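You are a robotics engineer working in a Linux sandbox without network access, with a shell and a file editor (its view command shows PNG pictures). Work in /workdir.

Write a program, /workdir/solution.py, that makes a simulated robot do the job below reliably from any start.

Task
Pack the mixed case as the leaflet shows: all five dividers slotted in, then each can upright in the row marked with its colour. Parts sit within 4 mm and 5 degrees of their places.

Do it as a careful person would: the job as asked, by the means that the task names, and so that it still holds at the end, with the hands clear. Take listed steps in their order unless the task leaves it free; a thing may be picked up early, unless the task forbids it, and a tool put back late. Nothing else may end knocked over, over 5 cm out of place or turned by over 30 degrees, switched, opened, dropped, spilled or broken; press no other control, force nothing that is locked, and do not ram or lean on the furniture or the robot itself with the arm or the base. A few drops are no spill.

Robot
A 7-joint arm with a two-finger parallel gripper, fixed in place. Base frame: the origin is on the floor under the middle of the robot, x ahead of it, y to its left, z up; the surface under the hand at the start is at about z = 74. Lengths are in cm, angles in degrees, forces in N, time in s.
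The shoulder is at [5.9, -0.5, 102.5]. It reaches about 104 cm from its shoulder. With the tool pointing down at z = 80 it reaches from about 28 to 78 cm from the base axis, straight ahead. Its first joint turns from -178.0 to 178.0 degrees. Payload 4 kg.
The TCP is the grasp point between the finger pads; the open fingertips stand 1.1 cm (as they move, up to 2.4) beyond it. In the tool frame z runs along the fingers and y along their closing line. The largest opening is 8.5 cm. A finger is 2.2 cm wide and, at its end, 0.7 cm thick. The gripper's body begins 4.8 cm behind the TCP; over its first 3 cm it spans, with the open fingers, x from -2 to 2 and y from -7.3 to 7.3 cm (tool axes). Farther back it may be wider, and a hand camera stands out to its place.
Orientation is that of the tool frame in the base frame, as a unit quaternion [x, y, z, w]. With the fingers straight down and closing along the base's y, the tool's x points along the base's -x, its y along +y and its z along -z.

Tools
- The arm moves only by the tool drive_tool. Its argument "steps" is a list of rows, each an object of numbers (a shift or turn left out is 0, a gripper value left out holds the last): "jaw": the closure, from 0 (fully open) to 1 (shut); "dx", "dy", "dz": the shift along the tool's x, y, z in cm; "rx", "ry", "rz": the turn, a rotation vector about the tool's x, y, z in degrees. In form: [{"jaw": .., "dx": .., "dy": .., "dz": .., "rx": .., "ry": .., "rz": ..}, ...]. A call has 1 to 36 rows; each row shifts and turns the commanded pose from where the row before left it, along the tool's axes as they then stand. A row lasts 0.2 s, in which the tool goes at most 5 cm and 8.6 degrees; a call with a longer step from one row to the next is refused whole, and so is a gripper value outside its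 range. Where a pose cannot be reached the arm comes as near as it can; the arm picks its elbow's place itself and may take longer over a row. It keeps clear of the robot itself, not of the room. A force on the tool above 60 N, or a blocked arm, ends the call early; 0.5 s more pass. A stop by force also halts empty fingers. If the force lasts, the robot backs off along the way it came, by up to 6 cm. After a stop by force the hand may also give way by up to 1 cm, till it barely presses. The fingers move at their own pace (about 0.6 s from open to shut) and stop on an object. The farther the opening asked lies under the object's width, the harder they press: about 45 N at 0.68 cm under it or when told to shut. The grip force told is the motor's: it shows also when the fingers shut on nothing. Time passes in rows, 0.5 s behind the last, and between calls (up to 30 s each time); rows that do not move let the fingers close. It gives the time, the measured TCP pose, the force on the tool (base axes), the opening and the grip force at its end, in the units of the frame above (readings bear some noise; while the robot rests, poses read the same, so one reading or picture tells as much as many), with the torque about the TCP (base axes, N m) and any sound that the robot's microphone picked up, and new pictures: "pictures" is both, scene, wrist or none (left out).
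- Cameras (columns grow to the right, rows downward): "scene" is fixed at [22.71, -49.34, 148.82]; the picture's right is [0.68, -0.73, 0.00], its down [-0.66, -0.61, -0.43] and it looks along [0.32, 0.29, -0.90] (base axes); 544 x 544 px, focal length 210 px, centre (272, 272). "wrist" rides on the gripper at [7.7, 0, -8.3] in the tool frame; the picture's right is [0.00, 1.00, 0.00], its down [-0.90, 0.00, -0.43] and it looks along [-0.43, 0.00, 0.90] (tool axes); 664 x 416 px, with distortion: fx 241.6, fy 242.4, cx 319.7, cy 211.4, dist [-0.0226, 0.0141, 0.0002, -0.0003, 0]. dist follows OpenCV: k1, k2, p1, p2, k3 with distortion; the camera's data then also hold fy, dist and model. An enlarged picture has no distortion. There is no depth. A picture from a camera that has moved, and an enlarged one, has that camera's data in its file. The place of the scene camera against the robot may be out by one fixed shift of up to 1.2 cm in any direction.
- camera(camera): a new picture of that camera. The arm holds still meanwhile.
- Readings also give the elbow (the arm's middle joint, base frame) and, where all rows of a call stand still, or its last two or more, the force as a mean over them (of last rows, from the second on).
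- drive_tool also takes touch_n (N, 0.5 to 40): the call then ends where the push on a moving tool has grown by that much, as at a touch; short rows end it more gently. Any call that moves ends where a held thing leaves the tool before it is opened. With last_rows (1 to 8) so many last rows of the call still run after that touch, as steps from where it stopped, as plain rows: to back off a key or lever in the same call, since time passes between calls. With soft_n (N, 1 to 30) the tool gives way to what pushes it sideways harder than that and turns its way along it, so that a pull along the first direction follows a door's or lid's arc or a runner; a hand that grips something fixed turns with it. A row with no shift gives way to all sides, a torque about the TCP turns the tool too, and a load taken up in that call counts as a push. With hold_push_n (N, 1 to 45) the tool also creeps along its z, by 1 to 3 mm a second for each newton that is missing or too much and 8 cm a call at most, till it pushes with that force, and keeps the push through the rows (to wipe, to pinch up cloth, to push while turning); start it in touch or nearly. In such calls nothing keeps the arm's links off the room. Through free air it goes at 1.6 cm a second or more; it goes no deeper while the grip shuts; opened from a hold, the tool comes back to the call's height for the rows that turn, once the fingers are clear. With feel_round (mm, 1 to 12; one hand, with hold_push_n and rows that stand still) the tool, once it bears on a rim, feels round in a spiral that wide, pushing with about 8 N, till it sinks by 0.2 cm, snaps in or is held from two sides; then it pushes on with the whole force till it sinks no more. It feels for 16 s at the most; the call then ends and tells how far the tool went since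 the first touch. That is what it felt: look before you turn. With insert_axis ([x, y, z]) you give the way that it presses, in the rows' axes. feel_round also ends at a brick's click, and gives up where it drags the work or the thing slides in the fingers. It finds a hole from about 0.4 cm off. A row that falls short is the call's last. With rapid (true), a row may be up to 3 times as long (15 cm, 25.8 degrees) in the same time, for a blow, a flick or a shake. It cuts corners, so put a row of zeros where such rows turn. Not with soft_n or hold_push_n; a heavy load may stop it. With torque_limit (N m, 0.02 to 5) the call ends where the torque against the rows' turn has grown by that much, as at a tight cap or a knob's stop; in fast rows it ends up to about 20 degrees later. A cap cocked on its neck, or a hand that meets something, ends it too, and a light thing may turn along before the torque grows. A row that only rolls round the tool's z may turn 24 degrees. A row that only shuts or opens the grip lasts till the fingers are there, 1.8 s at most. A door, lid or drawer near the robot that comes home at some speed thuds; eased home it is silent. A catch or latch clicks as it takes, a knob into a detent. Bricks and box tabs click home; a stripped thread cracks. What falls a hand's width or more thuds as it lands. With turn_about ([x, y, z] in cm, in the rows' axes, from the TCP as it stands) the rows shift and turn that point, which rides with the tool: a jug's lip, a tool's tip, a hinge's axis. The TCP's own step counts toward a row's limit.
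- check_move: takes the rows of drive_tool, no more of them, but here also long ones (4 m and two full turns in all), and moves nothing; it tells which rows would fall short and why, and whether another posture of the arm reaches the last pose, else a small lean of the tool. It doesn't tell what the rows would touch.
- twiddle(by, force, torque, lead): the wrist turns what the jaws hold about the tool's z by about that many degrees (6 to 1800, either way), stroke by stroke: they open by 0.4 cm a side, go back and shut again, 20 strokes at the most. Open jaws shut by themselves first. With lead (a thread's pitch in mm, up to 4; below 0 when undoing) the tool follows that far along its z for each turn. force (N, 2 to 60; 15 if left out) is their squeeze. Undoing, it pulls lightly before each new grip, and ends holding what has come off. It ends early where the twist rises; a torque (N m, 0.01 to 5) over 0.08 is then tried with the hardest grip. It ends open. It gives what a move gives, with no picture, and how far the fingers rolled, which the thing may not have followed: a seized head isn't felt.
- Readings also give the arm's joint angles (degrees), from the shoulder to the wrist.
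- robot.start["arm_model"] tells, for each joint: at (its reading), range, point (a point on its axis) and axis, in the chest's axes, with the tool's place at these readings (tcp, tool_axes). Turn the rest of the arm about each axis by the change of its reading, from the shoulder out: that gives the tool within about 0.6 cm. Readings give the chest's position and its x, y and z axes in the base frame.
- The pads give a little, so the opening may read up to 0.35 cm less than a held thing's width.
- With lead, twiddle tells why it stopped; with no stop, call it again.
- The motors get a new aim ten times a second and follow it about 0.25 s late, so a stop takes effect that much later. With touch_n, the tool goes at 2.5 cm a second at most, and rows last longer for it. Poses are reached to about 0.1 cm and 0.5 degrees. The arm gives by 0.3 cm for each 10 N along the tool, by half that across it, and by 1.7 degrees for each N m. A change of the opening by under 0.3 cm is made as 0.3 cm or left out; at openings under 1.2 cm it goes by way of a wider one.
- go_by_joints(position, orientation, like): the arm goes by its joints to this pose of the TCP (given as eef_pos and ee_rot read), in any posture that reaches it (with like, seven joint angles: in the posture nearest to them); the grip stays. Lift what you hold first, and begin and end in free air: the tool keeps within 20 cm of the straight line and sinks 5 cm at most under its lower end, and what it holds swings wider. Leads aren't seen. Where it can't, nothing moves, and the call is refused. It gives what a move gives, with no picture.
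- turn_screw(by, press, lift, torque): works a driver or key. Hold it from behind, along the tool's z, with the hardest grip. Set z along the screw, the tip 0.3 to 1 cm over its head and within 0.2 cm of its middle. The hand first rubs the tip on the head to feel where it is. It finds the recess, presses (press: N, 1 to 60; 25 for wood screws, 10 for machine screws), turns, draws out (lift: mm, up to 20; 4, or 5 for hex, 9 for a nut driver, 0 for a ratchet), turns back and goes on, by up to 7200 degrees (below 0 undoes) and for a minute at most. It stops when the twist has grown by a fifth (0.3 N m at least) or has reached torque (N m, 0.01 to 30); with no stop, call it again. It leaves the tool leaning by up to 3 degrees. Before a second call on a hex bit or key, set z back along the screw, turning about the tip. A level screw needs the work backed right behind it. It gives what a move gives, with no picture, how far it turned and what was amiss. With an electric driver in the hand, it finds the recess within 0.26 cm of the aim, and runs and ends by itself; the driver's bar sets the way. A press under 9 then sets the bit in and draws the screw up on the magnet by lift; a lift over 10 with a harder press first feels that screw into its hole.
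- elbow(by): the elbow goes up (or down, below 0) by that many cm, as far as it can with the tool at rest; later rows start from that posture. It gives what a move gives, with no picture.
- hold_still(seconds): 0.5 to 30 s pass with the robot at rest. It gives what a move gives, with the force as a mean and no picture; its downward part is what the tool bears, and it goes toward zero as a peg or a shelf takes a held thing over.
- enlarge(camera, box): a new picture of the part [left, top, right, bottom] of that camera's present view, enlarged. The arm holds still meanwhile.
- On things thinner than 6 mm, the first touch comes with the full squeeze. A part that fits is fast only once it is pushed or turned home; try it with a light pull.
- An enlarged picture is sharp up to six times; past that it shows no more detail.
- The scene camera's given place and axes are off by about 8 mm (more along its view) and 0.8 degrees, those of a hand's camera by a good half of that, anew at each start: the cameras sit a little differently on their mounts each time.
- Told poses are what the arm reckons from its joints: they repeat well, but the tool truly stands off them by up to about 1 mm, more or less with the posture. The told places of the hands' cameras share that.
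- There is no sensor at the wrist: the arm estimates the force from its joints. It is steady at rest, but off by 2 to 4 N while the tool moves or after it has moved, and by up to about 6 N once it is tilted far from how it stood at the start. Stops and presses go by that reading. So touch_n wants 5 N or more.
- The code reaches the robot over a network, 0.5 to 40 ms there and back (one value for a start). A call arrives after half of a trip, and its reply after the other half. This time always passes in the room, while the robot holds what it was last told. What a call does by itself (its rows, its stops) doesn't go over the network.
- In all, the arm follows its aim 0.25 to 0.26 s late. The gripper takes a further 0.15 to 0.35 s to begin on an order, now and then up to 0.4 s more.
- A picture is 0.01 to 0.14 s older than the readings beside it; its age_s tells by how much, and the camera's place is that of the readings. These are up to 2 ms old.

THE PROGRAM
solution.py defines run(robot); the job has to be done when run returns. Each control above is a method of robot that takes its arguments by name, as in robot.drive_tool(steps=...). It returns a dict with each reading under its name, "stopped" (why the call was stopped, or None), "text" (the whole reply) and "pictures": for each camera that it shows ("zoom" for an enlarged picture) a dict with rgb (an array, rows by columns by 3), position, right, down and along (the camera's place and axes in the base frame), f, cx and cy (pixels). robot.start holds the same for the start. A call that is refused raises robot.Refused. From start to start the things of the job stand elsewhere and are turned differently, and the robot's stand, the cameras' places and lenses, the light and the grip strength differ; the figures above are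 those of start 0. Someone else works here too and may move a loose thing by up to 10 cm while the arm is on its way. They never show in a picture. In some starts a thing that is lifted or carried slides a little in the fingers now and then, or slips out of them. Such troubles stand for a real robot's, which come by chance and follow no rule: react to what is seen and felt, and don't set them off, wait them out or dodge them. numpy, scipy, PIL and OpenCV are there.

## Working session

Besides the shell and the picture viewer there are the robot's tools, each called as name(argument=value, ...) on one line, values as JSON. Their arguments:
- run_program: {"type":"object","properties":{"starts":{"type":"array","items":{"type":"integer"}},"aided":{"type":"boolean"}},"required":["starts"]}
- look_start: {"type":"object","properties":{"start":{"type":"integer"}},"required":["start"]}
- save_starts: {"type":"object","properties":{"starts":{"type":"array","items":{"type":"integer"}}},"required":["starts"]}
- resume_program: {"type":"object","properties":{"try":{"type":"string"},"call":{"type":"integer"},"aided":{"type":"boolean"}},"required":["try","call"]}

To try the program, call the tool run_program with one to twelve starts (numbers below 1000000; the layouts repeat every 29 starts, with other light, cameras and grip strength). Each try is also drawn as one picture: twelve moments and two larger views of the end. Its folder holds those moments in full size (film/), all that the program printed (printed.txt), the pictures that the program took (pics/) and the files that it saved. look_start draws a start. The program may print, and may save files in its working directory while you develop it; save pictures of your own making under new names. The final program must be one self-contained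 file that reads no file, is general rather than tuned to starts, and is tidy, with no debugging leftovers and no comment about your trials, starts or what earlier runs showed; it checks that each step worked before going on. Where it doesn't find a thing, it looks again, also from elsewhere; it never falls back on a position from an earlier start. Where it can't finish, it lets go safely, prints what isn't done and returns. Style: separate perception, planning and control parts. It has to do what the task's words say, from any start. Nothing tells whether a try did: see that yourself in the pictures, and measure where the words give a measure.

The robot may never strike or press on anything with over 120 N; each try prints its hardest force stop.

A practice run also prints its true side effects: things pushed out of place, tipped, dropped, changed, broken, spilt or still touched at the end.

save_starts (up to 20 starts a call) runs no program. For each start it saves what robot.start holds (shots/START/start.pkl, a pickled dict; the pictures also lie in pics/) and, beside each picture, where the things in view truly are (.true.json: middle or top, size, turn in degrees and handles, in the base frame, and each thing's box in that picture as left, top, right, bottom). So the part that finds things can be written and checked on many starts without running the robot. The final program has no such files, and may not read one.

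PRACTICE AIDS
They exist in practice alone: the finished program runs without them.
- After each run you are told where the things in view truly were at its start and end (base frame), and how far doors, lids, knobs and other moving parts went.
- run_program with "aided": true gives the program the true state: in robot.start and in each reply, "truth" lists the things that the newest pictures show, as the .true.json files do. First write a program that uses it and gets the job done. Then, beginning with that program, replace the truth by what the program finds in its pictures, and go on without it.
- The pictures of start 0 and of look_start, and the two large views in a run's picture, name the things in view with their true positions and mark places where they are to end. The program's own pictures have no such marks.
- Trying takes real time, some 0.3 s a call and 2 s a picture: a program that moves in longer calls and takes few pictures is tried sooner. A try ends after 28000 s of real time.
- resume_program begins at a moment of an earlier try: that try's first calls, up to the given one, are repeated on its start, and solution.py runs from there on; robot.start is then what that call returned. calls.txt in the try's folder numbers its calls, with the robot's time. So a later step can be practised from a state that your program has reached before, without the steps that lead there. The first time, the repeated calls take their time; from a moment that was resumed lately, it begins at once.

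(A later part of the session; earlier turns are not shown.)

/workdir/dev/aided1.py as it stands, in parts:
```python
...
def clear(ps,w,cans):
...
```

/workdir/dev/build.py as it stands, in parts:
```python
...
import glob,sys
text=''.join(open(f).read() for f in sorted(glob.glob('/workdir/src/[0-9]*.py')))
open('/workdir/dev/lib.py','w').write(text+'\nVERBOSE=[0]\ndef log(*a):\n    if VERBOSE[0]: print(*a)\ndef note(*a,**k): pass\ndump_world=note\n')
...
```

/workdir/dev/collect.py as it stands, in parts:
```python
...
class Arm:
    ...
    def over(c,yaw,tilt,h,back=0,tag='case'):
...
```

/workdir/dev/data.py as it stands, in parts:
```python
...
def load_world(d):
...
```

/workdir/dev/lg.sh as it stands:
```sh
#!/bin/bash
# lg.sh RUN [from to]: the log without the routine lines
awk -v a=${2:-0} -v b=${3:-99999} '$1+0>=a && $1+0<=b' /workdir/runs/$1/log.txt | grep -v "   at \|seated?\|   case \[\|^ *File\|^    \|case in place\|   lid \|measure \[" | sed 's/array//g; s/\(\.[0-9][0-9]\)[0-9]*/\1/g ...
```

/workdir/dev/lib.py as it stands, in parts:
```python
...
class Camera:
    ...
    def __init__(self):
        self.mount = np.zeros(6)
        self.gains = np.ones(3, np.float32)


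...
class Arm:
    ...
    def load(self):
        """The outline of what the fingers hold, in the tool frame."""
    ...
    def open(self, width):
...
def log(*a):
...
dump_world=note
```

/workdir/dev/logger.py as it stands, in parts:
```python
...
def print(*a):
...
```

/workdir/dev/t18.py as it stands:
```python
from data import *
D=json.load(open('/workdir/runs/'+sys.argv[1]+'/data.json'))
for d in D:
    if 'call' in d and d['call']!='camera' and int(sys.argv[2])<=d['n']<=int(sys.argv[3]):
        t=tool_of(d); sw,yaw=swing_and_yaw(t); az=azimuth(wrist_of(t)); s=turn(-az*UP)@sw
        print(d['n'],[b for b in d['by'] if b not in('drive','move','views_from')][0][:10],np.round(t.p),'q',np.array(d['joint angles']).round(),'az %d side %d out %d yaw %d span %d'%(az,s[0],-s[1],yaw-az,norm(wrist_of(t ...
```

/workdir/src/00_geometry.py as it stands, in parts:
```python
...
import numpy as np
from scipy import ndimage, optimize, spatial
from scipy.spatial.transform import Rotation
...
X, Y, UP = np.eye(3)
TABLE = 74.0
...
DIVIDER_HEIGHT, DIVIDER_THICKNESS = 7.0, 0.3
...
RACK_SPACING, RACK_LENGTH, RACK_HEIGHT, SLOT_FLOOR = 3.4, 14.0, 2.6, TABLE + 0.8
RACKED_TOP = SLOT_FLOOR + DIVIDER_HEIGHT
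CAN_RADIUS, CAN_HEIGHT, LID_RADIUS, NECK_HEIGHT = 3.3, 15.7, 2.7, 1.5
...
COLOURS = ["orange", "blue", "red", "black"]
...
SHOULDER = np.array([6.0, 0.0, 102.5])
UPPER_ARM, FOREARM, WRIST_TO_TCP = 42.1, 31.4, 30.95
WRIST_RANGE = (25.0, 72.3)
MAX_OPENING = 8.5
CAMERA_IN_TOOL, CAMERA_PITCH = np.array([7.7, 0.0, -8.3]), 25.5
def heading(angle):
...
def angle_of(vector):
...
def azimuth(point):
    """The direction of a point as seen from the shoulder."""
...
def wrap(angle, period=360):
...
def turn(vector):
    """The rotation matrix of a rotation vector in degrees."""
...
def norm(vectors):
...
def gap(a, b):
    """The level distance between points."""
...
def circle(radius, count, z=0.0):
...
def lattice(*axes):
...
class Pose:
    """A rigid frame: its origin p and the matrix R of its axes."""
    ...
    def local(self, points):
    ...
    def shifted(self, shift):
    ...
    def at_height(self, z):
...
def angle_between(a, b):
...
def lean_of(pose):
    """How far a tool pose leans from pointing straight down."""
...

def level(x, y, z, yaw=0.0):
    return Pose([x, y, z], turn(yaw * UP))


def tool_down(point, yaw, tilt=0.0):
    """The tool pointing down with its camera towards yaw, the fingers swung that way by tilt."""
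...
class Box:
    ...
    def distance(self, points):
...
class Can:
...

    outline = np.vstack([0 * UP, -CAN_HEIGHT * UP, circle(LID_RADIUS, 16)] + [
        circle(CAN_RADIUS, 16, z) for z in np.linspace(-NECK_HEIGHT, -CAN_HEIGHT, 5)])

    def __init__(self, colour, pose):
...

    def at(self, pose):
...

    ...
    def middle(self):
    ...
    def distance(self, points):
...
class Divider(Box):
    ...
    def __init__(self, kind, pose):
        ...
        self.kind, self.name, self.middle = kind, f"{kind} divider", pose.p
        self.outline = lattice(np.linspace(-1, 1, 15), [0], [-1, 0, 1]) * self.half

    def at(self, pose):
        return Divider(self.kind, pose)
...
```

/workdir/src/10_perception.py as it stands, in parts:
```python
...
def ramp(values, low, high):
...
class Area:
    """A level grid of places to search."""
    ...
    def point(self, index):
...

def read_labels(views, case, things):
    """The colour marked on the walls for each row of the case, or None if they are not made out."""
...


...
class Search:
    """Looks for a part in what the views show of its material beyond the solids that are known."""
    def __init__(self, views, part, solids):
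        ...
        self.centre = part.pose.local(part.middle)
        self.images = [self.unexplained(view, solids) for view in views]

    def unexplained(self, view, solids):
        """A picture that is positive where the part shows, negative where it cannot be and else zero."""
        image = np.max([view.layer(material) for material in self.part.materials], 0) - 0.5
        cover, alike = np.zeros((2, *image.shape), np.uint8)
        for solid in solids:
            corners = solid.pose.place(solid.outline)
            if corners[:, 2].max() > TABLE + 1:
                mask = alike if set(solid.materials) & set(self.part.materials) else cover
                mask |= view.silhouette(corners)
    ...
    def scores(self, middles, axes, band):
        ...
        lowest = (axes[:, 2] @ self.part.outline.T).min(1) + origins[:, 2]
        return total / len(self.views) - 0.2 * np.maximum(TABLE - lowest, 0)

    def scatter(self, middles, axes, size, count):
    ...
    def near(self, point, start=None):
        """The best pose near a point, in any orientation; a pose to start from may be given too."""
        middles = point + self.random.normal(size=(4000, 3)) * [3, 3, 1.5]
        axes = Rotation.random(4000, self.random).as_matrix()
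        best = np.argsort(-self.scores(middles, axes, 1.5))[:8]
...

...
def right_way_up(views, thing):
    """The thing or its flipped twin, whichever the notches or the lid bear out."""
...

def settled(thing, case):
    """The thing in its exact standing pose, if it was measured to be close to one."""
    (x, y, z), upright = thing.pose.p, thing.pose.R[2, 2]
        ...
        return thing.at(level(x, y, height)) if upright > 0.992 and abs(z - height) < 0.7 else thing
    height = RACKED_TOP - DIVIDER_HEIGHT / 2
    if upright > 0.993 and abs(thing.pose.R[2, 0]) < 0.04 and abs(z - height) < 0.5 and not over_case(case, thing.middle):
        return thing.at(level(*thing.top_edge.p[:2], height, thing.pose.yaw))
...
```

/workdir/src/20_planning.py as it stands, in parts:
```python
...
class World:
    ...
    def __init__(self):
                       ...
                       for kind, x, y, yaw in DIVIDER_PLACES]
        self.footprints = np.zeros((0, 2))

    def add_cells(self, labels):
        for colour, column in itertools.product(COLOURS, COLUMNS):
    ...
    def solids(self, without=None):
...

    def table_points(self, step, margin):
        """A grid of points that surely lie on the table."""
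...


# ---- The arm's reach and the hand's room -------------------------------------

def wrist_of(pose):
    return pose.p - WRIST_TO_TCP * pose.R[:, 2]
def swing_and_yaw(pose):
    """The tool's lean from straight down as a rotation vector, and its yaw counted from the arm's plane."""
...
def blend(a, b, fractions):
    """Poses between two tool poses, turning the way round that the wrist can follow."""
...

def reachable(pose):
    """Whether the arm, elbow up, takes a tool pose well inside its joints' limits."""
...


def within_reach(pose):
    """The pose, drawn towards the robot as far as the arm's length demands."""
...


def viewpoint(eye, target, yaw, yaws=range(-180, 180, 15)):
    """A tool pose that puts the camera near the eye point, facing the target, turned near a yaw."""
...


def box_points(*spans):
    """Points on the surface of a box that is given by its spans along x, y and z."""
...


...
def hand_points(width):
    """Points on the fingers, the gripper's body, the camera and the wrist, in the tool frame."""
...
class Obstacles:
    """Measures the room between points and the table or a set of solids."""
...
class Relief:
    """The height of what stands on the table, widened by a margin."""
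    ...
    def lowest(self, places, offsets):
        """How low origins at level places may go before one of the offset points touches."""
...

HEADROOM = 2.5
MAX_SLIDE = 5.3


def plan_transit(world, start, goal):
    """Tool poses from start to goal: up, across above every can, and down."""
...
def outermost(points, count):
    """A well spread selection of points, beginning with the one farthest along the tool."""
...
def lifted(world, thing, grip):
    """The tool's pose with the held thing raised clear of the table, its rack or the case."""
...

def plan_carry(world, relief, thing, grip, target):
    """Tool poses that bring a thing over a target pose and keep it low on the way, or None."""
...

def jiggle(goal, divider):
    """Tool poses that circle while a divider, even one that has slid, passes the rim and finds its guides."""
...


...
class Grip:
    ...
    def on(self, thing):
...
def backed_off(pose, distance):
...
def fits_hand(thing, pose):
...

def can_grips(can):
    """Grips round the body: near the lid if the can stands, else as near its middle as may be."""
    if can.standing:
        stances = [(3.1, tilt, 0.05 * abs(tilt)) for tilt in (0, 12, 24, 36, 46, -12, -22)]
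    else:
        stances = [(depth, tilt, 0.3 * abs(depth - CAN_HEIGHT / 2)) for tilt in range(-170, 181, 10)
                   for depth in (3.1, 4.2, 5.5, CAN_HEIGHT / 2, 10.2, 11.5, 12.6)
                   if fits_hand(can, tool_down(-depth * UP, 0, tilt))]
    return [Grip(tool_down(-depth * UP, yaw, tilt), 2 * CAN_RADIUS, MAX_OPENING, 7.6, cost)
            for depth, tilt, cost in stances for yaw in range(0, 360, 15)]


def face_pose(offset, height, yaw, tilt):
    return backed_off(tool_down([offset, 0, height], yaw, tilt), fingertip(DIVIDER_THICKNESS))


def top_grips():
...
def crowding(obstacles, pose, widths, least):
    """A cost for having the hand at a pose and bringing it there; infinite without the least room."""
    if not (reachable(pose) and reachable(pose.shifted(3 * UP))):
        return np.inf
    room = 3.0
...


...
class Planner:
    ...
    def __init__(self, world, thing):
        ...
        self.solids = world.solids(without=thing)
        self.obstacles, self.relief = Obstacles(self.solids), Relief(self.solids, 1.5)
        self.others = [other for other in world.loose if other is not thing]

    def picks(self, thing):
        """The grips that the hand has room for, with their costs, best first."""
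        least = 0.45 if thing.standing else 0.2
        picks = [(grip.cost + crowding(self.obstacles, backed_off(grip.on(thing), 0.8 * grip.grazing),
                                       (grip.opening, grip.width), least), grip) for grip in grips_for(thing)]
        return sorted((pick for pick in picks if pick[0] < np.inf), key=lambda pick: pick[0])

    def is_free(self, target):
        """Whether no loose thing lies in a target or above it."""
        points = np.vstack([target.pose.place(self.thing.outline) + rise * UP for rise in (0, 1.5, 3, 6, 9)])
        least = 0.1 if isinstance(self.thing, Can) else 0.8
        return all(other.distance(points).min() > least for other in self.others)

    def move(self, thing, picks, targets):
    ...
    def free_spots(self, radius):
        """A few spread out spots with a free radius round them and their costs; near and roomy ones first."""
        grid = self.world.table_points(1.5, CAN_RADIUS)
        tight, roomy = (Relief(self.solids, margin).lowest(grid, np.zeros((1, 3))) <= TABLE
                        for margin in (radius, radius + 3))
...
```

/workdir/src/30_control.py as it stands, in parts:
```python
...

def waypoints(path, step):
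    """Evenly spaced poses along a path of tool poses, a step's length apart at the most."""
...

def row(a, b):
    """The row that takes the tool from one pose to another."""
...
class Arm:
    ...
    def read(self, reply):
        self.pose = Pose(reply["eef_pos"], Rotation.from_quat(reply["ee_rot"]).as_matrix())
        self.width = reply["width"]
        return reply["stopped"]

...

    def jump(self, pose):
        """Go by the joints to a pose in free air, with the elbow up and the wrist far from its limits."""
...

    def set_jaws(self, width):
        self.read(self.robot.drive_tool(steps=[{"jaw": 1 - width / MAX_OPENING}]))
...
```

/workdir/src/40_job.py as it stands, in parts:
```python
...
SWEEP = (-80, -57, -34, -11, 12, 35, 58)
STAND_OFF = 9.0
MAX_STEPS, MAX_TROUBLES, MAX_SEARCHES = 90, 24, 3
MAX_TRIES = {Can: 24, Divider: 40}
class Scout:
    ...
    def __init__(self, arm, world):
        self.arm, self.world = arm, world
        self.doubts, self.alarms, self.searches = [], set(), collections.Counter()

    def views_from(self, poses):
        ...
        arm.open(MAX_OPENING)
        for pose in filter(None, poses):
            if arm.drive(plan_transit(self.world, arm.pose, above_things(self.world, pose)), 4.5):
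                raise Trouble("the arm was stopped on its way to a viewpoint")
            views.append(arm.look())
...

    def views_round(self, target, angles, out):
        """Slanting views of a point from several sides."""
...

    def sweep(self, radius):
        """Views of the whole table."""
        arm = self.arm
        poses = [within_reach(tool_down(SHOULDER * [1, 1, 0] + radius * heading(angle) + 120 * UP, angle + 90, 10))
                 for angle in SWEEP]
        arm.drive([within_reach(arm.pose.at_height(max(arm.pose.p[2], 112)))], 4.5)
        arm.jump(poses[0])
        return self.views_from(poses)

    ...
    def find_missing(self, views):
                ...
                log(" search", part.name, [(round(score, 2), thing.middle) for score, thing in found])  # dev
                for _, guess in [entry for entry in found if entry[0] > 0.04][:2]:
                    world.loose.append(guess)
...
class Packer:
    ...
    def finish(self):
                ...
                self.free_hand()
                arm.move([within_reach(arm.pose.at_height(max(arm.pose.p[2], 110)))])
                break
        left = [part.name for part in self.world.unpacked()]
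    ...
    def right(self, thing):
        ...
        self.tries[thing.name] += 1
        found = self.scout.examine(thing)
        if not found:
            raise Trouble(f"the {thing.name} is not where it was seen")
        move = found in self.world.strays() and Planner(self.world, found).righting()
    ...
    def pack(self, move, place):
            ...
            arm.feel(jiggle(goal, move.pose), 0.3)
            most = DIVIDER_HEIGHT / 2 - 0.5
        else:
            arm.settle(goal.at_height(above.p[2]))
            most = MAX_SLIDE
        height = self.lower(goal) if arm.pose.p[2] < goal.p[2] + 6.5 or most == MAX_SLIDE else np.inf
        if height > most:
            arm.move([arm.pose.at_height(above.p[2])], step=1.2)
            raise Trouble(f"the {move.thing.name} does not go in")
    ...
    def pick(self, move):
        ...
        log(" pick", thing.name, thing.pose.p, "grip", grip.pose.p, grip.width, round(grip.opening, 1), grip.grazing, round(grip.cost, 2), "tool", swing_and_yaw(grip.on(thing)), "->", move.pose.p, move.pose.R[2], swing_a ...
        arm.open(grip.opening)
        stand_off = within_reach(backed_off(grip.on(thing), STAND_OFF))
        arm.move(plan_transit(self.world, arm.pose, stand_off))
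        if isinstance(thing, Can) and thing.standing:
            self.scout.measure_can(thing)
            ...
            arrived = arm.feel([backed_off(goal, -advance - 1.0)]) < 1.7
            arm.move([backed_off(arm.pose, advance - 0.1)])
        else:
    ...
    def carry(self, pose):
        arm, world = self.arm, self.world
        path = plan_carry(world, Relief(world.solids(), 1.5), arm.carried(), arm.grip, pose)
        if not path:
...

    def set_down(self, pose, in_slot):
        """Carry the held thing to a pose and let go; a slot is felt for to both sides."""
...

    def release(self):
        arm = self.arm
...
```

View /tmp/m.png

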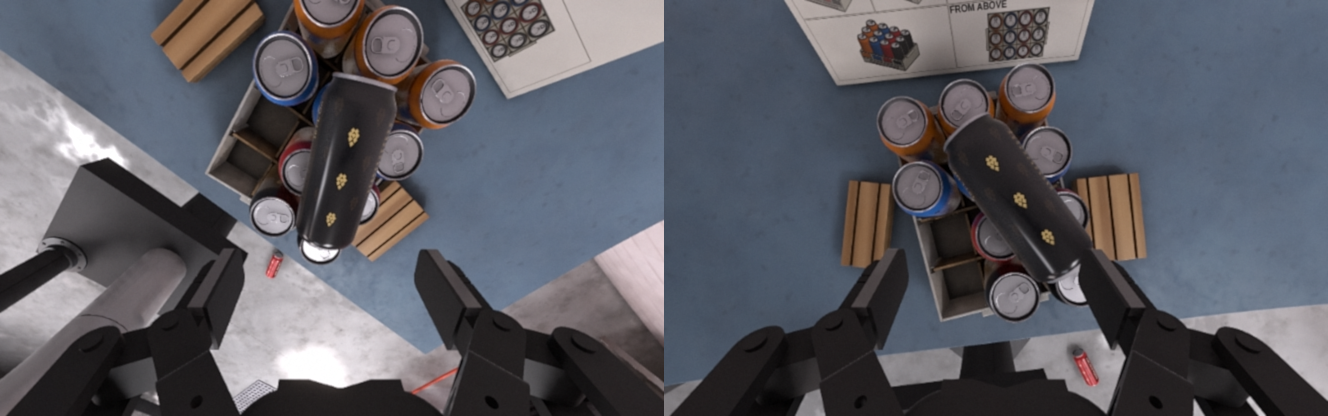

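```bash
cd /workdir && awk '$1>=344 && $1<=348' runs/019_start14/log.txt | grep " at " | cut -c1-160; python3 dev/t18.py 019_start14 345 348;  python3 - <<'EOF'
import json,numpy as np
D=json.load(open('/workdir/runs/019_start14/data.json'))
for d in D:
    if 'call' in d and 345<=d['n']<=348: print(d['n'],d['force'],d['stopped'])
EOF
f(){ W=260 dev/lg.sh $@ | grep -v "FILL\|RIGHT\|ends\|grip 6" | sed 's/np.float64//g; s/np.float32//g; s/survey.*strays/survey strays/; s/[()]//g' | awk '/SEAT/{printf "seat %s ",$3; next}{print}' | cut -c1-190; }; echo == 2;  f 019_start2 182 410 | grep -v survey; echo == 12;  f 019_start12 374 480 | grep -v survey
```

```text
345    at [ 27.89 -28.75  90.95] err [ 0.04  0.09 -0.16] 0.4 w 8.53 
346    at [ 28.49 -27.19  88.9 ] err [-0.09 -0.13  0.09] 0.7 w 8.53 
347    at [ 29.85 -24.08  85.02] err [-0.19 -0.57  0.82] 0.3 w 8.53 stopped in row 13: the force on the tool changed by as much 
348    at [ 27.78 -28.84  91.1 ] err [-0.07 -0.   -0.01] 0.4 w 8.53 
345 pick [ 28. -29.  91.] q [ 68. -59. 110.  95.  18.  79. -57.] az -72 side 25 out -31 yaw -22 span 50
346 pick [ 28. -27.  89.] q [ 68. -59. 111. 100.  19.  73. -58.] az -71 side 25 out -29 yaw -24 span 48
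347 feel [ 30. -24.  85.] q [ 70. -62. 113. 106.  22.  65. -60.] az -69 side 27 out -28 yaw -26 span 45
348 pick [ 28. -29.  91.] q [ 68. -59. 110.  95.  18.  79. -57.] az -73 side 25 out -31 yaw -22 span 50
345 [2.6, -1.0, 0.2] None
346 [0.6, -2.1, 1.9] None
347 [1.3, -0.8, -0.6] stopped in row 13: the force on the tool changed by as much as was asked; the commanded pose now lies on the row's line, as far along as the tool got
348 [1.0, 0.2, 1.7] None
== 2
182 DROP orange can row 8 of 15 [59.71, 6.49, 99.37]
183 PRINT Looking again: the orange can slipped out of the fingers.
210 pick orange can [62.9 8.9 89.7] grip [-0. -0. -3.1] 6.6 8.5 False 0.0 tool [ 0., -0., 0.], -120.00 -> [53.55 -0.57 90.1 ] [0. 0. 1.] [ 0., -0., 0.], -135.20
212 PRINT Looking again: the orange can is not where it was seen.
238 search orange can [0.11, [59.56, 11.4 , 79.58]]
246 examine orange can 0.51 [62.61 9.83 84.87] yaw -162 tilt 1 4
254 examine orange can 0.49 [62.41 9.51 84.99] yaw -162 tilt 2 4
254 pick orange can [62.56 9.72 92.84] grip [-0. -0. -7.85] 6.6 8.5 False 0.0 tool [ 14.04, -46.43, 0. ], 18.28 -> [66. -0.05 89.7 ] [0. 0. 1.] [ 0., -50., 0.], 4.99e-16
seat 0.34 266 pick orange can [66. -0.05 89.7 ] grip [-0. -0. -3.1] 6.6 8.5 False 0.0 tool [ 0., -0., 0.], -135.0 -> [53.55 -0.59 90.1 ] [0. 0. 1.] [ 0., -0., 0.], -135.23
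273 DROP orange can row 7 of 9 [53.54, -0.55, 99.84]
274 PRINT Looking again: the orange can slipped out of the fingers.
301 search orange can [0.48, [48.75, -0.86, 83.78]]
310 examine orange can 0.35 [48.55 -1.31 84.59] yaw 97 tilt 93 4
319 examine orange can 0.37 [48.55 -1.29 84.66] yaw -88 tilt 92 4
319 pick orange can [40.7 -1.41 84.4 ] grip [-0. -0. -7.85] 6.6 8.5 False 0.0 tool [ 6.59, -31.86, 0. ], -0.83 -> [39. 11.95 89.7 ] [0. 0. 1.] [-0., 60., 0.], 1.59e-14
seat 0.38 332 PRINT Looking again: the arm did not arrive out of reach.
359 pick orange can [50.67 35.6 89.7 ] grip [-0. -0. -3.1] 6.6 8.5 False 0.0 tool [ 0., -0., 0.], -90.00 -> [53.01 -0.53 90.1 ] [0. 0. 1.] [ 0., -0., 0.], -134.43
365 DROP orange can row 14 of 19 [51.41, 3.85, 99.79]
366 PRINT Looking again: the orange can slipped out of the fingers.
393 search orange can [0.22, [40.2 , 8.28, 80.55]]
401 examine orange can 0.32 [40.6 6.23 77.61] yaw 110 tilt 91 4
401 pick orange can [37.77 35.68 89.7 ] grip [-0. -0. -3.1] 6.6 8.5 False 0.0 tool [ 0., -0., 0.], -90.00 -> [52.51 -1.9 90.1 ] [0. 0. 1.] [ 0., -0., 0.], -133.38
407 DROP orange can row 0 of 20 [42.01, 32.77, 91.83]
408 PRINT Looking again: the orange can slipped out of the fingers.
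== 12
374 DROP blue can row 8 of 12 [55.03, -2.62, 99.72]
375 PRINT Looking again: the blue can slipped out of the fingers.
402 search blue can [0.37, [68.97, 4.1 , 77.29]]
410 examine blue can 0.56 [68.75 3.98 77.39] yaw -80 tilt 90 4
418 examine blue can 0.55 [68.69 4.04 77.45] yaw -80 tilt 91 4
418 pick blue can [76.42 5.39 77.32] grip [-0. -0. -7.85] 6.6 8.5 False 0.0 tool [ 5.91, 2.02, -0. ], 9.86 -> [62.61 40.07 77.3 ] [-0. -1. 0.] [ 0., -0., 0.], -45.00
425 alarm 0.0
425 PRINT Looking again: the blue can slipped out of the fingers.
452 search blue can [0.34, [69.01, 4.21, 77.26]]
460 examine blue can 0.58 [68.77 4.15 77.35] yaw 102 tilt 91 4
468 examine blue can 0.61 [68.8 4.26 77.34] yaw 102 tilt 91 4
468 pick blue can [76.49 5.84 77.25] grip [-0. -0. -7.85] 6.6 8.5 False 0.0 tool [-6.54, -0.65, 0. ], 11.61 -> [62.61 40.07 77.3 ] [0. 1. 0.] [ 0., -0., 0.], -45.00
seat 0.24 
```

```bash
cd /workdir && cp -r src dev/src_v2 && python3 - <<'EOF'
import re
def edit(name,*pairs):
    p='/workdir/src/'+name; s=open(p).read()
    for a,b in pairs:
        if isinstance(a,tuple):
            i=s.index(a[0]); j=s.index(a[1],i); s=s[:i]+b+s[j:]
        else:
            assert s.count(a)==1,(name,a,s.count(a)); s=s.replace(a,b)
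    open(p,'w').write(s)
open('/workdir/dev/ed.py','w').write('''def edit(name,*pairs):
    p='/workdir/src/'+name; s=open(p).read()
    for a,b in pairs:
        if isinstance(a,tuple):
            i=s.index(a[0]); j=s.index(a[1],i) if a[1] else len(s); s=s[:i]+b+s[j:]
        else:
            assert s.count(a)==1,(name,a,s.count(a)); s=s.replace(a,b)
    open(p,'w').write(s)
''')
edit('00_geometry.py',
('from scipy import ndimage, optimize, spatial','from scipy import ndimage, optimize, sparse, spatial'),
('WRIST_RANGE = (25.0, 72.3)','WRIST_RANGE = (27.0, 72.3)'),
('''    outline = np.vstack([0 * UP, -CAN_HEIGHT * UP, circle(LID_RADIUS, 16)] + [
        circle(CAN_RADIUS, 16, z) for z in np.linspace(-NECK_HEIGHT, -CAN_HEIGHT, 5)])
''','''    outline = np.vstack([0 * UP, -CAN_HEIGHT * UP, circle(LID_RADIUS, 12)] + [
        circle(CAN_RADIUS, 12, z) for z in np.linspace(-NECK_HEIGHT, -CAN_HEIGHT, 9)])
    core, girth = lattice([0], [0], np.linspace(-CAN_RADIUS, CAN_RADIUS - CAN_HEIGHT, 5)), CAN_RADIUS
'''),
('''        self.outline = lattice(np.linspace(-1, 1, 15), [0], [-1, 0, 1]) * self.half
''','''        self.outline = lattice(np.linspace(-1, 1, 15), [0], [-1, 0, 1]) * self.half
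        self.core, self.girth = self.outline[::2], DIVIDER_THICKNESS / 2
'''),
('''def level(x, y, z, yaw=0.0):''','''def turned_about(pose, point, vector):
    """A pose, turned about a point by a rotation vector."""
    return Pose(point, turn(vector)) @ pose.shifted(-point)


def level(x, y, z, yaw=0.0):'''))

edit('10_perception.py',
('''        self.images = [self.unexplained(view, solids) for view in views]
''','''        self.images = [self.unexplained(view, solids) for view in views]
        self.solids, self.corner, self.room = solids, None, None

    def map_room(self, point):
        """Tabulate the distance to the known solids round a point, in steps of 1 cm."""
        self.corner = np.r_[point[:2] - 20, TABLE]
        grid = self.corner + lattice(range(41), range(41), range(28))
        distances = [solid.distance(grid) for solid in self.solids if solid.distance(point) < 24]
        self.room = np.min(distances + [grid[:, 2] - TABLE], 0).reshape(41, 41, 28)
'''),
('''        return total / len(self.views) - 0.2 * np.maximum(TABLE - lowest, 0)
''','''        core = origins[:, None] + self.part.core @ axes.swapaxes(1, 2) - self.corner
        room = ndimage.map_coordinates(self.room, np.moveaxis(core, -1, 0), order=1, mode="nearest").min(1)
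        overlap = np.maximum(TABLE - lowest, 0) + np.maximum(self.part.girth - 0.5 - room, 0)
        return total / len(self.views) - 0.2 * overlap
'''),
('''        middles = point + self.random.normal(size=(4000, 3)) * [3, 3, 1.5]
''','''        self.map_room(point)
        middles = point + self.random.normal(size=(4000, 3)) * [3, 3, 1.5]
'''),
(('def settled(thing, case):',None) if False else '''    height = RACKED_TOP - DIVIDER_HEIGHT / 2
    if upright''','''    if abs(thing.pose.R[2, 1]) > 0.9988:
        tilt = np.cross(thing.pose.R[:, 1], UP * np.sign(thing.pose.R[2, 1]))
        return thing.at(turned_about(thing.pose, thing.middle, np.degrees(tilt)))
    height = RACKED_TOP - DIVIDER_HEIGHT / 2
    if upright'''),
('"""The thing in its exact standing pose, if it was measured to be close to one."""','"""The thing in an exact standing pose or lying exactly level, if it was measured to be close to that."""'))

edit('20_planning.py',
('''        self.footprints = np.zeros((0, 2))
''','''        self.footprints = np.zeros((0, 2))
        self.attempts = []  # the tool poses at which a grip has been tried
'''),
(('    def table_points(self','\n\n# ---- The arm'),'''    def table_margin(self, points):
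        """How far level points surely lie inside the table's edge."""
        sides = spatial.ConvexHull(self.footprints).equations
        return -(points[..., :2] @ sides[:, :2].T + sides[:, 2]).max(-1)

    def table_area(self, step):
        return Area(self.footprints.min(0) - 25, self.footprints.max(0) + 25, step)
'''),
(('def reachable(pose):','def within_reach'),'''def reachable(pose, slack=0.0):
    """Whether the arm, elbow up, takes a tool pose well away from its joints' limits and a straight wrist."""
    arm = wrist_of(pose) - SHOULDER
    length = norm(arm)
    if not WRIST_RANGE[0] + slack <= length <= WRIST_RANGE[1] or norm(arm[:2]) < 18 + slack:
        return False
    drop = math.degrees(math.acos((length ** 2 + FOREARM ** 2 - UPPER_ARM ** 2) / (2 * length * FOREARM)))
    forearm = turn(drop * heading(angle_of(arm) + 90)) @ arm / length
    bend = math.degrees(math.acos(np.clip(forearm @ pose.R[:, 2], -1, 1)))
    swing, yaw = swing_and_yaw(pose)
    return 22 + 2 * slack < bend < 110 and abs(yaw - angle_of(arm)) < 140 - 0.3 * norm(swing)


'''),
(('def viewpoint(','def box_points'),'''def viewpoint(eye, target, yaw):
    """A tool pose that puts the camera near the eye point, facing the target, turned near a yaw."""
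    for pull, pitch in itertools.product((0, -4, 4, -8, 8, -12, 12, 16, 20, 24, 28, 32), (18, 5)):
        place = eye - pull * heading(azimuth(eye))
        sight = (target - place) / norm(target - place)
        axis = np.cross(-UP, sight)
        swing = turn(axis / max(norm(axis), 1e-9) * math.degrees(math.acos(-sight[2])))
        for change in sorted(range(-180, 180, 15), key=abs):
            axes = swing @ tool_down(place, yaw + change, pitch).R
            pose = Pose(place - axes @ CAMERA_IN_TOOL, axes)
            if reachable(pose, 8) and lean_of(pose) < 50:
                return pose
    return None


'''),
('''MAX_SLIDE = 5.3
''','''MAX_SLIDE = 5.3
STAND_OFF = 9.0
'''),
(('def plan_carry(','def jiggle'),'''def drop_risk(world, places, drops):
    """What it costs to carry a thing for 1 cm at places, as far above the table as given."""
    return 1 + 8 * ramp(drops, 6.5, 12) + 0.7 * np.maximum(drops - 12, 0) + 12 * ramp(world.table_margin(places), 3, -2)


def safest_route(world, relief, offsets, bottom, start, goal):
    """Level points from start to goal along which the offset points can stay low and over the table."""
    area = world.table_area(1.0)
    places = area.points(TABLE)
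    risks = drop_risk(world, places, relief.lowest(places, offsets) + bottom - TABLE)
    risks = (risks + ndimage.gaussian_filter(risks, 1.5)).ravel()
    cells = lattice(*map(range, area.shape)).astype(int)
    edges = []
    for step in ((1, 0), (0, 1), (1, 1), (1, -1), (2, 1), (2, -1), (1, 2), (1, -2)):
        first = np.flatnonzero(((cells + step >= 0) & (cells + step < area.shape)).all(1))
        second = first + step[0] * area.shape[1] + step[1]
        edges.append([math.hypot(*step) * (risks[first] + risks[second]), first, second])
    weights, first, second = np.hstack(edges)
    graph = sparse.csr_array((weights, (first.astype(np.int32), second.astype(np.int32))), (len(cells),) * 2)
    ends = [gap(places, point).argmin() for point in (start, goal)]
    previous = sparse.csgraph.dijkstra(graph, False, ends[1], return_predecessors=True)[1]
    route = ends[:1]
    while route[-1] != ends[1]:
        route.append(previous[route[-1]])
    route = ndimage.gaussian_filter1d(places.reshape(-1, 3)[route, :2], 1.0, axis=0, mode="nearest")
    return np.vstack([start[:2], route[2:-2], goal[:2]])


def plan_carry(world, relief, thing, grip, target):
    """Tool poses that bring a thing over a target pose and keep it low on the way, or None."""
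    start, goal = lifted(world, thing, grip), lifted(world, thing.at(target), grip)
    load, hand = grip.pose.local(thing.outline), hand_points(round(grip.width, 1))
    points = np.vstack([load, outermost(hand[hand[:, 2] > -18], 70), outermost(hand[hand[:, 2] <= -18], 20)])
    headroom = np.outer(np.where(np.arange(len(points)) < len(load), MAX_SLIDE, HEADROOM), UP)
    routes = [np.array([start.p[:2], goal.p[:2]])]
    routes += [safest_route(world, relief, points @ pose.R.T - headroom, (load @ pose.R[2]).min(), start.p, goal.p)
               for pose in (start, goal)]
    fractions = np.linspace(0, 1, 81)
    places, lengths = [], []
    for route in routes:
        run = np.r_[0, np.cumsum(gap(route[1:], route[:-1]) + 1e-6)]
        places.append(np.column_stack([np.interp(fractions * run[-1], run, side) for side in route.T]))
        lengths.append(run[-1])
    places, steps = np.array(places), np.array(lengths)[:, None] * fractions[1]
    best = (np.inf, None, None)
    for timing in ((0.1, 0.85), (0.6, 0.95), (0.05, 0.4)):
        poses = blend(start, goal, ramp(fractions, *timing))
        offsets = np.array([points @ pose.R.T for pose in poses])
        heights = ease_heights(relief.lowest(places, offsets - headroom), steps, start.p[2], goal.p[2])
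        drops = heights + offsets[:, :len(load), 2].min(1) - TABLE
        costs = (steps * drop_risk(world, places, drops)).sum(1)
        costs += 4 * (np.abs(np.diff(heights)).sum(1) + heights[:, [0, -1]].sum(1))
        for k in np.flatnonzero(costs < best[0]):
            path = [Pose([*place, height], pose.R) for place, height, pose in zip(places[k], heights[k], poses)]
            if costs[k] < best[0] and all(map(reachable, path[::4])):
                best = costs[k], path
    return best[1]


def ease_heights(heights, steps, first, last):
    """Height profiles that climb before they must and sink after they may.

    Within 3 cm of its ends a path keeps the height that it has just outside, for there
    the room was measured exactly, without the relief's margin.
    """
    count = heights.shape[1]
    rows, columns = np.arange(len(heights))[:, None], np.arange(count)
    near = np.where(steps * count > 7, np.ceil(3 / steps), 0).astype(int)
    heights = heights[rows, np.clip(columns, near, count - 1 - near)]
    heights = np.maximum(heights, np.maximum(first * (columns <= near), last * (columns >= count - 1 - near)))
    heights = ndimage.maximum_filter1d(heights, 3)
    apart = np.abs(columns[:, None] - columns)
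    return (heights[:, None] - 2.5 * np.maximum(steps[..., None], 0.2) * apart).max(-1)


'''),
(('def can_grips(can):','def face_pose'),'''def can_grips(can):
    """Grips round the body: near the lid if the can is upright, else as near its middle as may be."""
    width, yaws = 2 * CAN_RADIUS, range(0, 360, 15)
    if can.pose.R[2, 2] > 0.85:
        return [Grip(tool_down(-3.1 * UP, yaw, tilt), width, MAX_OPENING, 7.6, 0.05 * abs(tilt))
                for tilt in (0, 12, 24, 36, 46, -12, -22) for yaw in yaws]
    grips = []
    for depth, tilt in itertools.product((3.1, 4.2, 5.5, CAN_HEIGHT / 2, 10.2, 11.5, 12.6), range(-170, 181, 10)):
        poses = [backed_off(tool_down(-depth * UP, yaw, tilt), 0.5) for yaw in yaws]
        if fits_hand(can, poses[0]):
            grips += [Grip(pose, width, MAX_OPENING, 7.6, 0.2 * abs(depth - CAN_HEIGHT / 2) + 2 * abs(aside),
                           raising=Pose(aside * pose.R[:, 1])) for pose in poses for aside in (0, -0.55, 0.55)]
    return grips


'''),
('''    if not (reachable(pose) and reachable(pose.shifted(3 * UP))):
''','''    if not all(map(reachable, (pose, pose.shifted(3 * UP), within_reach(backed_off(pose, STAND_OFF))))):
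'''),
('''        self.obstacles, self.relief = Obstacles(self.solids), Relief(self.solids, 1.5)
''','''        self.obstacles, self.relief = Obstacles(self.solids), Relief(self.solids, CARRY_MARGIN)
'''),
('''HEADROOM = 2.5
''','''HEADROOM, CARRY_MARGIN = 2.5, 1.0
'''),
(('    def picks(self, thing):','    def is_free'),'''    def picks(self, thing):
        """The grips that the hand has room for, with their costs, best first; those tried before cost more."""
        least, picks = 0.45 if thing.standing else 0.2, []
        for grip in grips_for(thing):
            tool = grip.on(thing)
            cost = crowding(self.obstacles, backed_off(tool, 0.8 * grip.grazing), (grip.opening, grip.width), least)
            if cost < np.inf:
                tries = sum(norm(tool.p - other.p) < 1.5 and angle_between(tool, other) < 22
                            for other in self.world.attempts)
                picks.append((grip.cost + cost + 0.7 * tries ** 2, grip))
        return sorted(picks, key=lambda pick: pick[0])

'''),
('''        grid = self.world.table_points(1.5, CAN_RADIUS)
''','''        grid = self.world.table_area(1.5).points(TABLE).reshape(-1, 3)
        grid = grid[self.world.table_margin(grid) > CAN_RADIUS, :2]
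'''),
('''def jiggle(goal, divider):''','''def corner_first(divider):
    """A divider's pose in a slot, tipped in its own plane so that one end of its lowest edge leads."""
    normal = divider.pose.R[:, 1]
    along, points = np.cross(normal, UP), divider.pose.place(divider.outline)
    half = min(((points - divider.middle) @ along).max(), RACK_LENGTH / 2)
    corner = np.r_[divider.middle[:2], SLOT_FLOOR] + half * along
    return turned_about(divider.pose, corner, math.degrees(math.atan(0.6 / half)) * normal)


def jiggle(goal, divider):'''))

edit('30_control.py',
(('def waypoints(','def row('),'''def between(a, b, fraction):
    change = Rotation.from_matrix(a.R.T @ b.R).as_rotvec(degrees=True)
    return Pose(a.p + fraction * (b.p - a.p), a.R @ turn(fraction * change))


def waypoints(path, step):
    """Evenly spaced poses along a path of tool poses, a step's length apart at the most."""
    shares = [max(norm(b.p - a.p) / step, angle_between(a, b) / 7.0, 1e-6) for a, b in zip(path, path[1:])]
    run = np.r_[0, np.cumsum(shares)]
    marks = np.linspace(0, run[-1], math.ceil(run[-1]) + 1)[1:]
    legs = np.minimum(np.searchsorted(run, marks), len(shares)) - 1
    return [between(path[k], path[k + 1], (mark - run[k]) / shares[k]) for k, mark in zip(legs, marks)]


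'''),
('''        self.width = reply["width"]
''','''        self.width, self.joints, self.elbow = reply["width"], reply["joint angles"], np.array(reply["elbow"])
'''),
(('    def jump(self, pose):','    def set_jaws'),'''    def rise(self, height):
        return self.drive([within_reach(self.pose.at_height(max(self.pose.p[2], height)))], 4.5)

    def jump(self, pose):
        """Rise and go by the joints to a pose in free air, with the elbow up and the wrist far from its limits."""
        self.rise(112)
        plane = azimuth(wrist_of(pose))
        posture = [plane, 30, 0, 50, 0, 100, swing_and_yaw(pose)[1] - plane]
        with contextlib.suppress(self.robot.Refused):
            self.read(self.robot.go_by_joints(position=pose.p.tolist(), like=[float(q) for q in posture],
                                              orientation=Rotation.from_matrix(pose.R).as_quat().tolist()))

    def lift_elbow(self):
        """Bring the elbow back up if it has drifted aside."""
        if abs((self.elbow - SHOULDER) @ heading(azimuth(wrist_of(self.pose)) + 90)) > 14:
            with contextlib.suppress(self.robot.Refused):
                self.read(self.robot.elbow(by=30))

    def untwist(self):
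        """Take a new posture if the wrist or the shoulder has turned over."""
        plane = azimuth(wrist_of(self.pose))
        if self.joints[5] < 0 or abs(self.joints[0] - plane) > 85:
            log("   untwist", self.joints)  # dev
            self.jump(tool_down(SHOULDER + 48 * heading(plane) + 12 * UP, plane))
        self.lift_elbow()

'''))

edit('40_job.py',
('''STAND_OFF = 9.0
''',''),
('''        self.doubts, self.alarms, self.searches = [], set(), collections.Counter()
''','''        self.doubts, self.examined, self.alarms, self.searches = [], [], set(), collections.Counter()
'''),
('''        for pose in filter(None, poses):
''','''        for pose in filter(None, poses):
            arm.untwist()
'''),
(('    def views_round(self','    def sweep'),'''    def views_round(self, target, angle, out):
        """Slanting views of a point from four sides, one of them at an angle."""
        angles = sorted(wrap(angle - azimuth(target) + np.arange(0, 360, 90))) + np.array(azimuth(target))
        return self.views_from([viewpoint(np.r_[(target + out * heading(angle))[:2], max(target[2] + 24, 108)],
                                          target, angle) for angle in angles])

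'''),
('''        arm = self.arm
        poses = [within_reach(tool_down(SHOULDER * [1, 1, 0] + radius * heading(angle) + 120 * UP, angle + 90, 10))
                 for angle in SWEEP]
        arm.drive([within_reach(arm.pose.at_height(max(arm.pose.p[2], 112)))], 4.5)
        arm.jump(poses[0])
''','''        poses = [within_reach(tool_down(SHOULDER + radius * heading(angle) + 17.5 * UP, angle + 90, 10))
                 for angle in SWEEP]
        self.arm.jump(poses[0])
'''),
(('                for _, guess in [entry','    def read_labels'),'''                for _, guess in [entry for entry in found if entry[0] > 0.04][:3]:
                    if self.examine(guess):
                        break
                else:
                    self.searches[part.name] += bool(radius)

    def examine(self, thing):
        """Measure a loose thing's pose from close by; gives it, or None if it is not there."""
        world = self.world
        world.loose = [other for other in world.loose if other is not thing] + [thing]
        if isinstance(thing, Can):
            views = self.views_round(thing.middle, angle_of(thing.pose.R[:, 2]), 25)
        else:
            views = self.views_round(thing.middle, angle_of(thing.pose.R[:, 1] + 0.5 * thing.pose.R[:, 0]), 18)
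        world.loose.remove(thing)
        if len(views) < 2:
            return None
        score, found = Search(views, thing, world.solids()).near(thing.middle, thing.pose)
        found = settled(right_way_up(views, found), world.case)
        log(" examine", found.name, round(score, 2), found.middle, "yaw", round(found.pose.yaw), "tilt", round(180 - lean_of(found.pose)), len(views))  # dev
        dump_world("examine", world, self.arm.camera, thing=found.name, pose=found.pose, guess=thing.pose, score=score, views=len(views))  # dev
        if score < 0.22:
            return None
        world.loose.append(found)
        self.examined.append(found)
        self.sort_out()
        return found

'''),
('''        found = self.scout.examine(thing)
        if not found:
''','''        found = thing if thing in self.scout.examined else self.scout.examine(thing)
        if not found:
'''),
('''        arm.open(grip.opening)
        stand_off = within_reach(backed_off(grip.on(thing), STAND_OFF))
        arm.move(plan_transit(self.world, arm.pose, stand_off))
''','''        self.world.attempts.append(grip.on(thing))
        self.scout.examined.clear()
        arm.open(grip.opening)
        stand_off = within_reach(backed_off(grip.on(thing), STAND_OFF))
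        arm.untwist()
        arm.move(plan_transit(self.world, arm.pose, stand_off))
        arm.lift_elbow()
'''),
('advance - 0.1)])','advance - 0.3)])'),
('Relief(world.solids(), 1.5)','Relief(world.solids(), CARRY_MARGIN)'),
(('    def set_down(self','    def release'),'''    def find_slot(self, pose):
        """Feel to both sides for a slot with a corner of the held divider; gives the tool's goal in that slot."""
        arm, heights = self.arm, []
        tipped = corner_first(arm.held.at(pose)) @ arm.grip.pose
        arm.move([tipped.at_height(arm.pose.p[2])])
        for shift in (0, *np.outer(np.r_[1:7, 0.5:6], (0.13, -0.13)).ravel(), 0):
            aside = shift * pose.R[:, 1]
            above = [arm.pose.shifted(0.6 * UP), tipped.shifted(aside).at_height(arm.pose.p[2] + 0.6)] * bool(heights)
            arm.feel(above + [tipped.shifted(aside - 0.6 * UP)])
            heights.append(arm.pose.p[2] - tipped.p[2])
            log(" PROBE", round(shift, 2), round(heights[-1], 2), round((arm.pose.p - tipped.p) @ pose.R[:, 1], 2))  # dev
            if heights[-1] < max(0.6, np.median(heights) - 1.0):
                break
        goal = (pose @ arm.grip.pose).shifted(arm.pose.p - tipped.p)
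        arm.feel([arm.pose.shifted(0.4 * UP), goal.shifted(0.4 * UP)], 0.3)
        return goal.shifted(-heights[-1] * UP)

    def set_down(self, pose, in_slot):
        """Carry the held thing to a pose, lower it until it bears and let go."""
        arm, thing = self.arm, self.arm.held.at(pose)
        self.carry(pose)
        goal = self.find_slot(pose) if in_slot else pose @ arm.grip.pose
        if self.lower(goal) > MAX_SLIDE:
            raise Trouble(f"something is in the way of the {thing.name}")
        self.release()
        self.world.loose.append(thing)

'''),
('''                arm.move([within_reach(arm.pose.at_height(max(arm.pose.p[2], 110)))])
''','''                arm.rise(110)
'''),
('''            most = DIVIDER_HEIGHT / 2 - 0.5
        else:
            arm.settle(goal.at_height(above.p[2]))
            most = MAX_SLIDE
        height = self.lower(goal) if arm.pose.p[2] < goal.p[2] + 6.5 or most == MAX_SLIDE else np.inf
        if height > most:
''','''            seated = arm.pose.p[2] < goal.p[2] + 6.5 and self.lower(goal) < DIVIDER_HEIGHT / 2 - 0.5
        else:
            arm.settle(goal.at_height(above.p[2]))
            seated = self.lower(goal) < MAX_SLIDE
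        if not seated:
'''))
EOF
cat > dev/t24.py <<'EOF'
"""Offline: plan the whole job on recorded layouts; grips, leans and the risky length of each carry."""
from data import *
def first_world(run):
    D=json.load(open(run+'/data.json')); w,cam=load_world([d for d in D if d.get('note')=='survey'][0])
    T=[t for d in D if d.get('truth') for t in d['truth'] if 'div' in t['name']][:0]
    l=[l for l in open(run+'/log.txt') if ' labels ' in l]
    w.add_cells(eval(l[0].split('labels')[1].rsplit(']',1)[0]+']') if l else COLOURS); return w
def job(w,paths=None):
    out=[]; tot=0
    for pl in w.places:
        things=[t for t in w.loose if t.name==pl.part.name]
        things.sort(key=(lambda t:gap(t.middle,w.case.p)) if isinstance(pl.part,Divider) else (lambda t:-gap(t.middle,SHOULDER)))
        m=next(filter(None,(Planner(w,t).packing(pl) for t in things)),None)
        if not m: out.append('NONE'); continue
        w.loose.remove(m.thing); P=plan_carry(w,Relief(w.solids(),CARRY_MARGIN),m.thing,m.grip,m.pose); pl.done=True
        load=m.grip.pose.local(m.thing.outline); h=np.array([p.place(load)[:,2].min()-TABLE for p in P]); s=norm(np.diff([p.p for p in P],axis=0))
        if paths is not None: paths.append((np.array([p.p for p in P]),h))
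        risky=s[h[1:]>8.6].sum(); tot+=risky*isinstance(pl.part,Can)
        out.append('%s%d/%d h%d'%('L%d '%lean_of(m.grip.on(m.thing))*(lean_of(m.grip.on(m.thing))>1),risky,s.sum(),h.max()))
    return out,tot
if __name__=='__main__':
  for run in sorted(sum([glob.glob('/workdir/runs/'+a) for a in sys.argv[1:]],[])):
    t0=time.time(); out,tot=job(first_world(run)); print(run[14:],'%ds'%(time.time()-t0),round(tot),*out,sep='|')
EOF
python3 dev/t24.py 019_start{1,2,12,14}
```

```text
019_start1|23s|238|25/26 h13|14/22 h13|16/16 h13|18/22 h13|27/43 h13|21/64 h13|18/69 h13|15/68 h13|L12 29/54 h13|21/43 h13|15/40 h13|L12 14/36 h13|26/52 h13|37/65 h19|16/49 h13|22/57 h20|NONE
019_start12|21s|308|19/19 h13|18/22 h13|23/25 h13|15/22 h13|29/39 h13|L12 17/67 h13|31/92 h20|44/104 h19|14/44 h13|31/64 h20|28/41 h13|L12 41/72 h19|24/63 h13|25/134 h13|L12 15/92 h13|16/108 h13|18/143 h13
019_start14|19s|211|24/25 h13|23/29 h13|22/23 h13|15/20 h13|29/37 h13|15/33 h13|16/47 h13|15/64 h13|13/17 h13|28/38 h21|28/38 h21|21/38 h13|36/43 h19|21/39 h13|13/25 h13|NONE|NONE
019_start2|18s|219|24/26 h13|27/33 h13|22/24 h13|14/20 h13|L15 29/38 h13|14/40 h13|15/46 h13|15/50 h13|14/17 h13|30/40 h21|29/43 h21|13/23 h13|22/35 h13|21/37 h13|L12 13/35 h13|L12 14/43 h13|L12 13/45 h13
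```

```bash
cd /workdir; ls; wc -l src/*; ls dev
```

```text
dev
pics
runs
shots
solution.py
src
start0
   263 src/00_geometry.py
   695 src/10_perception.py
   614 src/20_planning.py
   155 src/30_control.py
   480 src/40_job.py
  2207 total
aided1.py
ba.py
build.py
calls.py
collect.py
data.py
ed.py
exp_insert.py
exp_jiggle.py
explib.py
hook_drop.py
inhand.py
leaf.py
lg.sh
lib.py
logger.py
mont.py
moves.py
rep.py
src_v1
src_v2
t1.py
t10.py
t11.py
t12.py
t13.py
t14.py
t15.py
t16.py
t17.py
t18.py
t19.py
t2.py
t20.py
t21.py
t22.py
t23.py
t24.py
t3.py
t4.py
t5.py
t6.py
t7.py
t8.py
t9.py
t_cal.py
t_conf.py
t_div.py
t_held.py
t_lid.py
t_track.py
```

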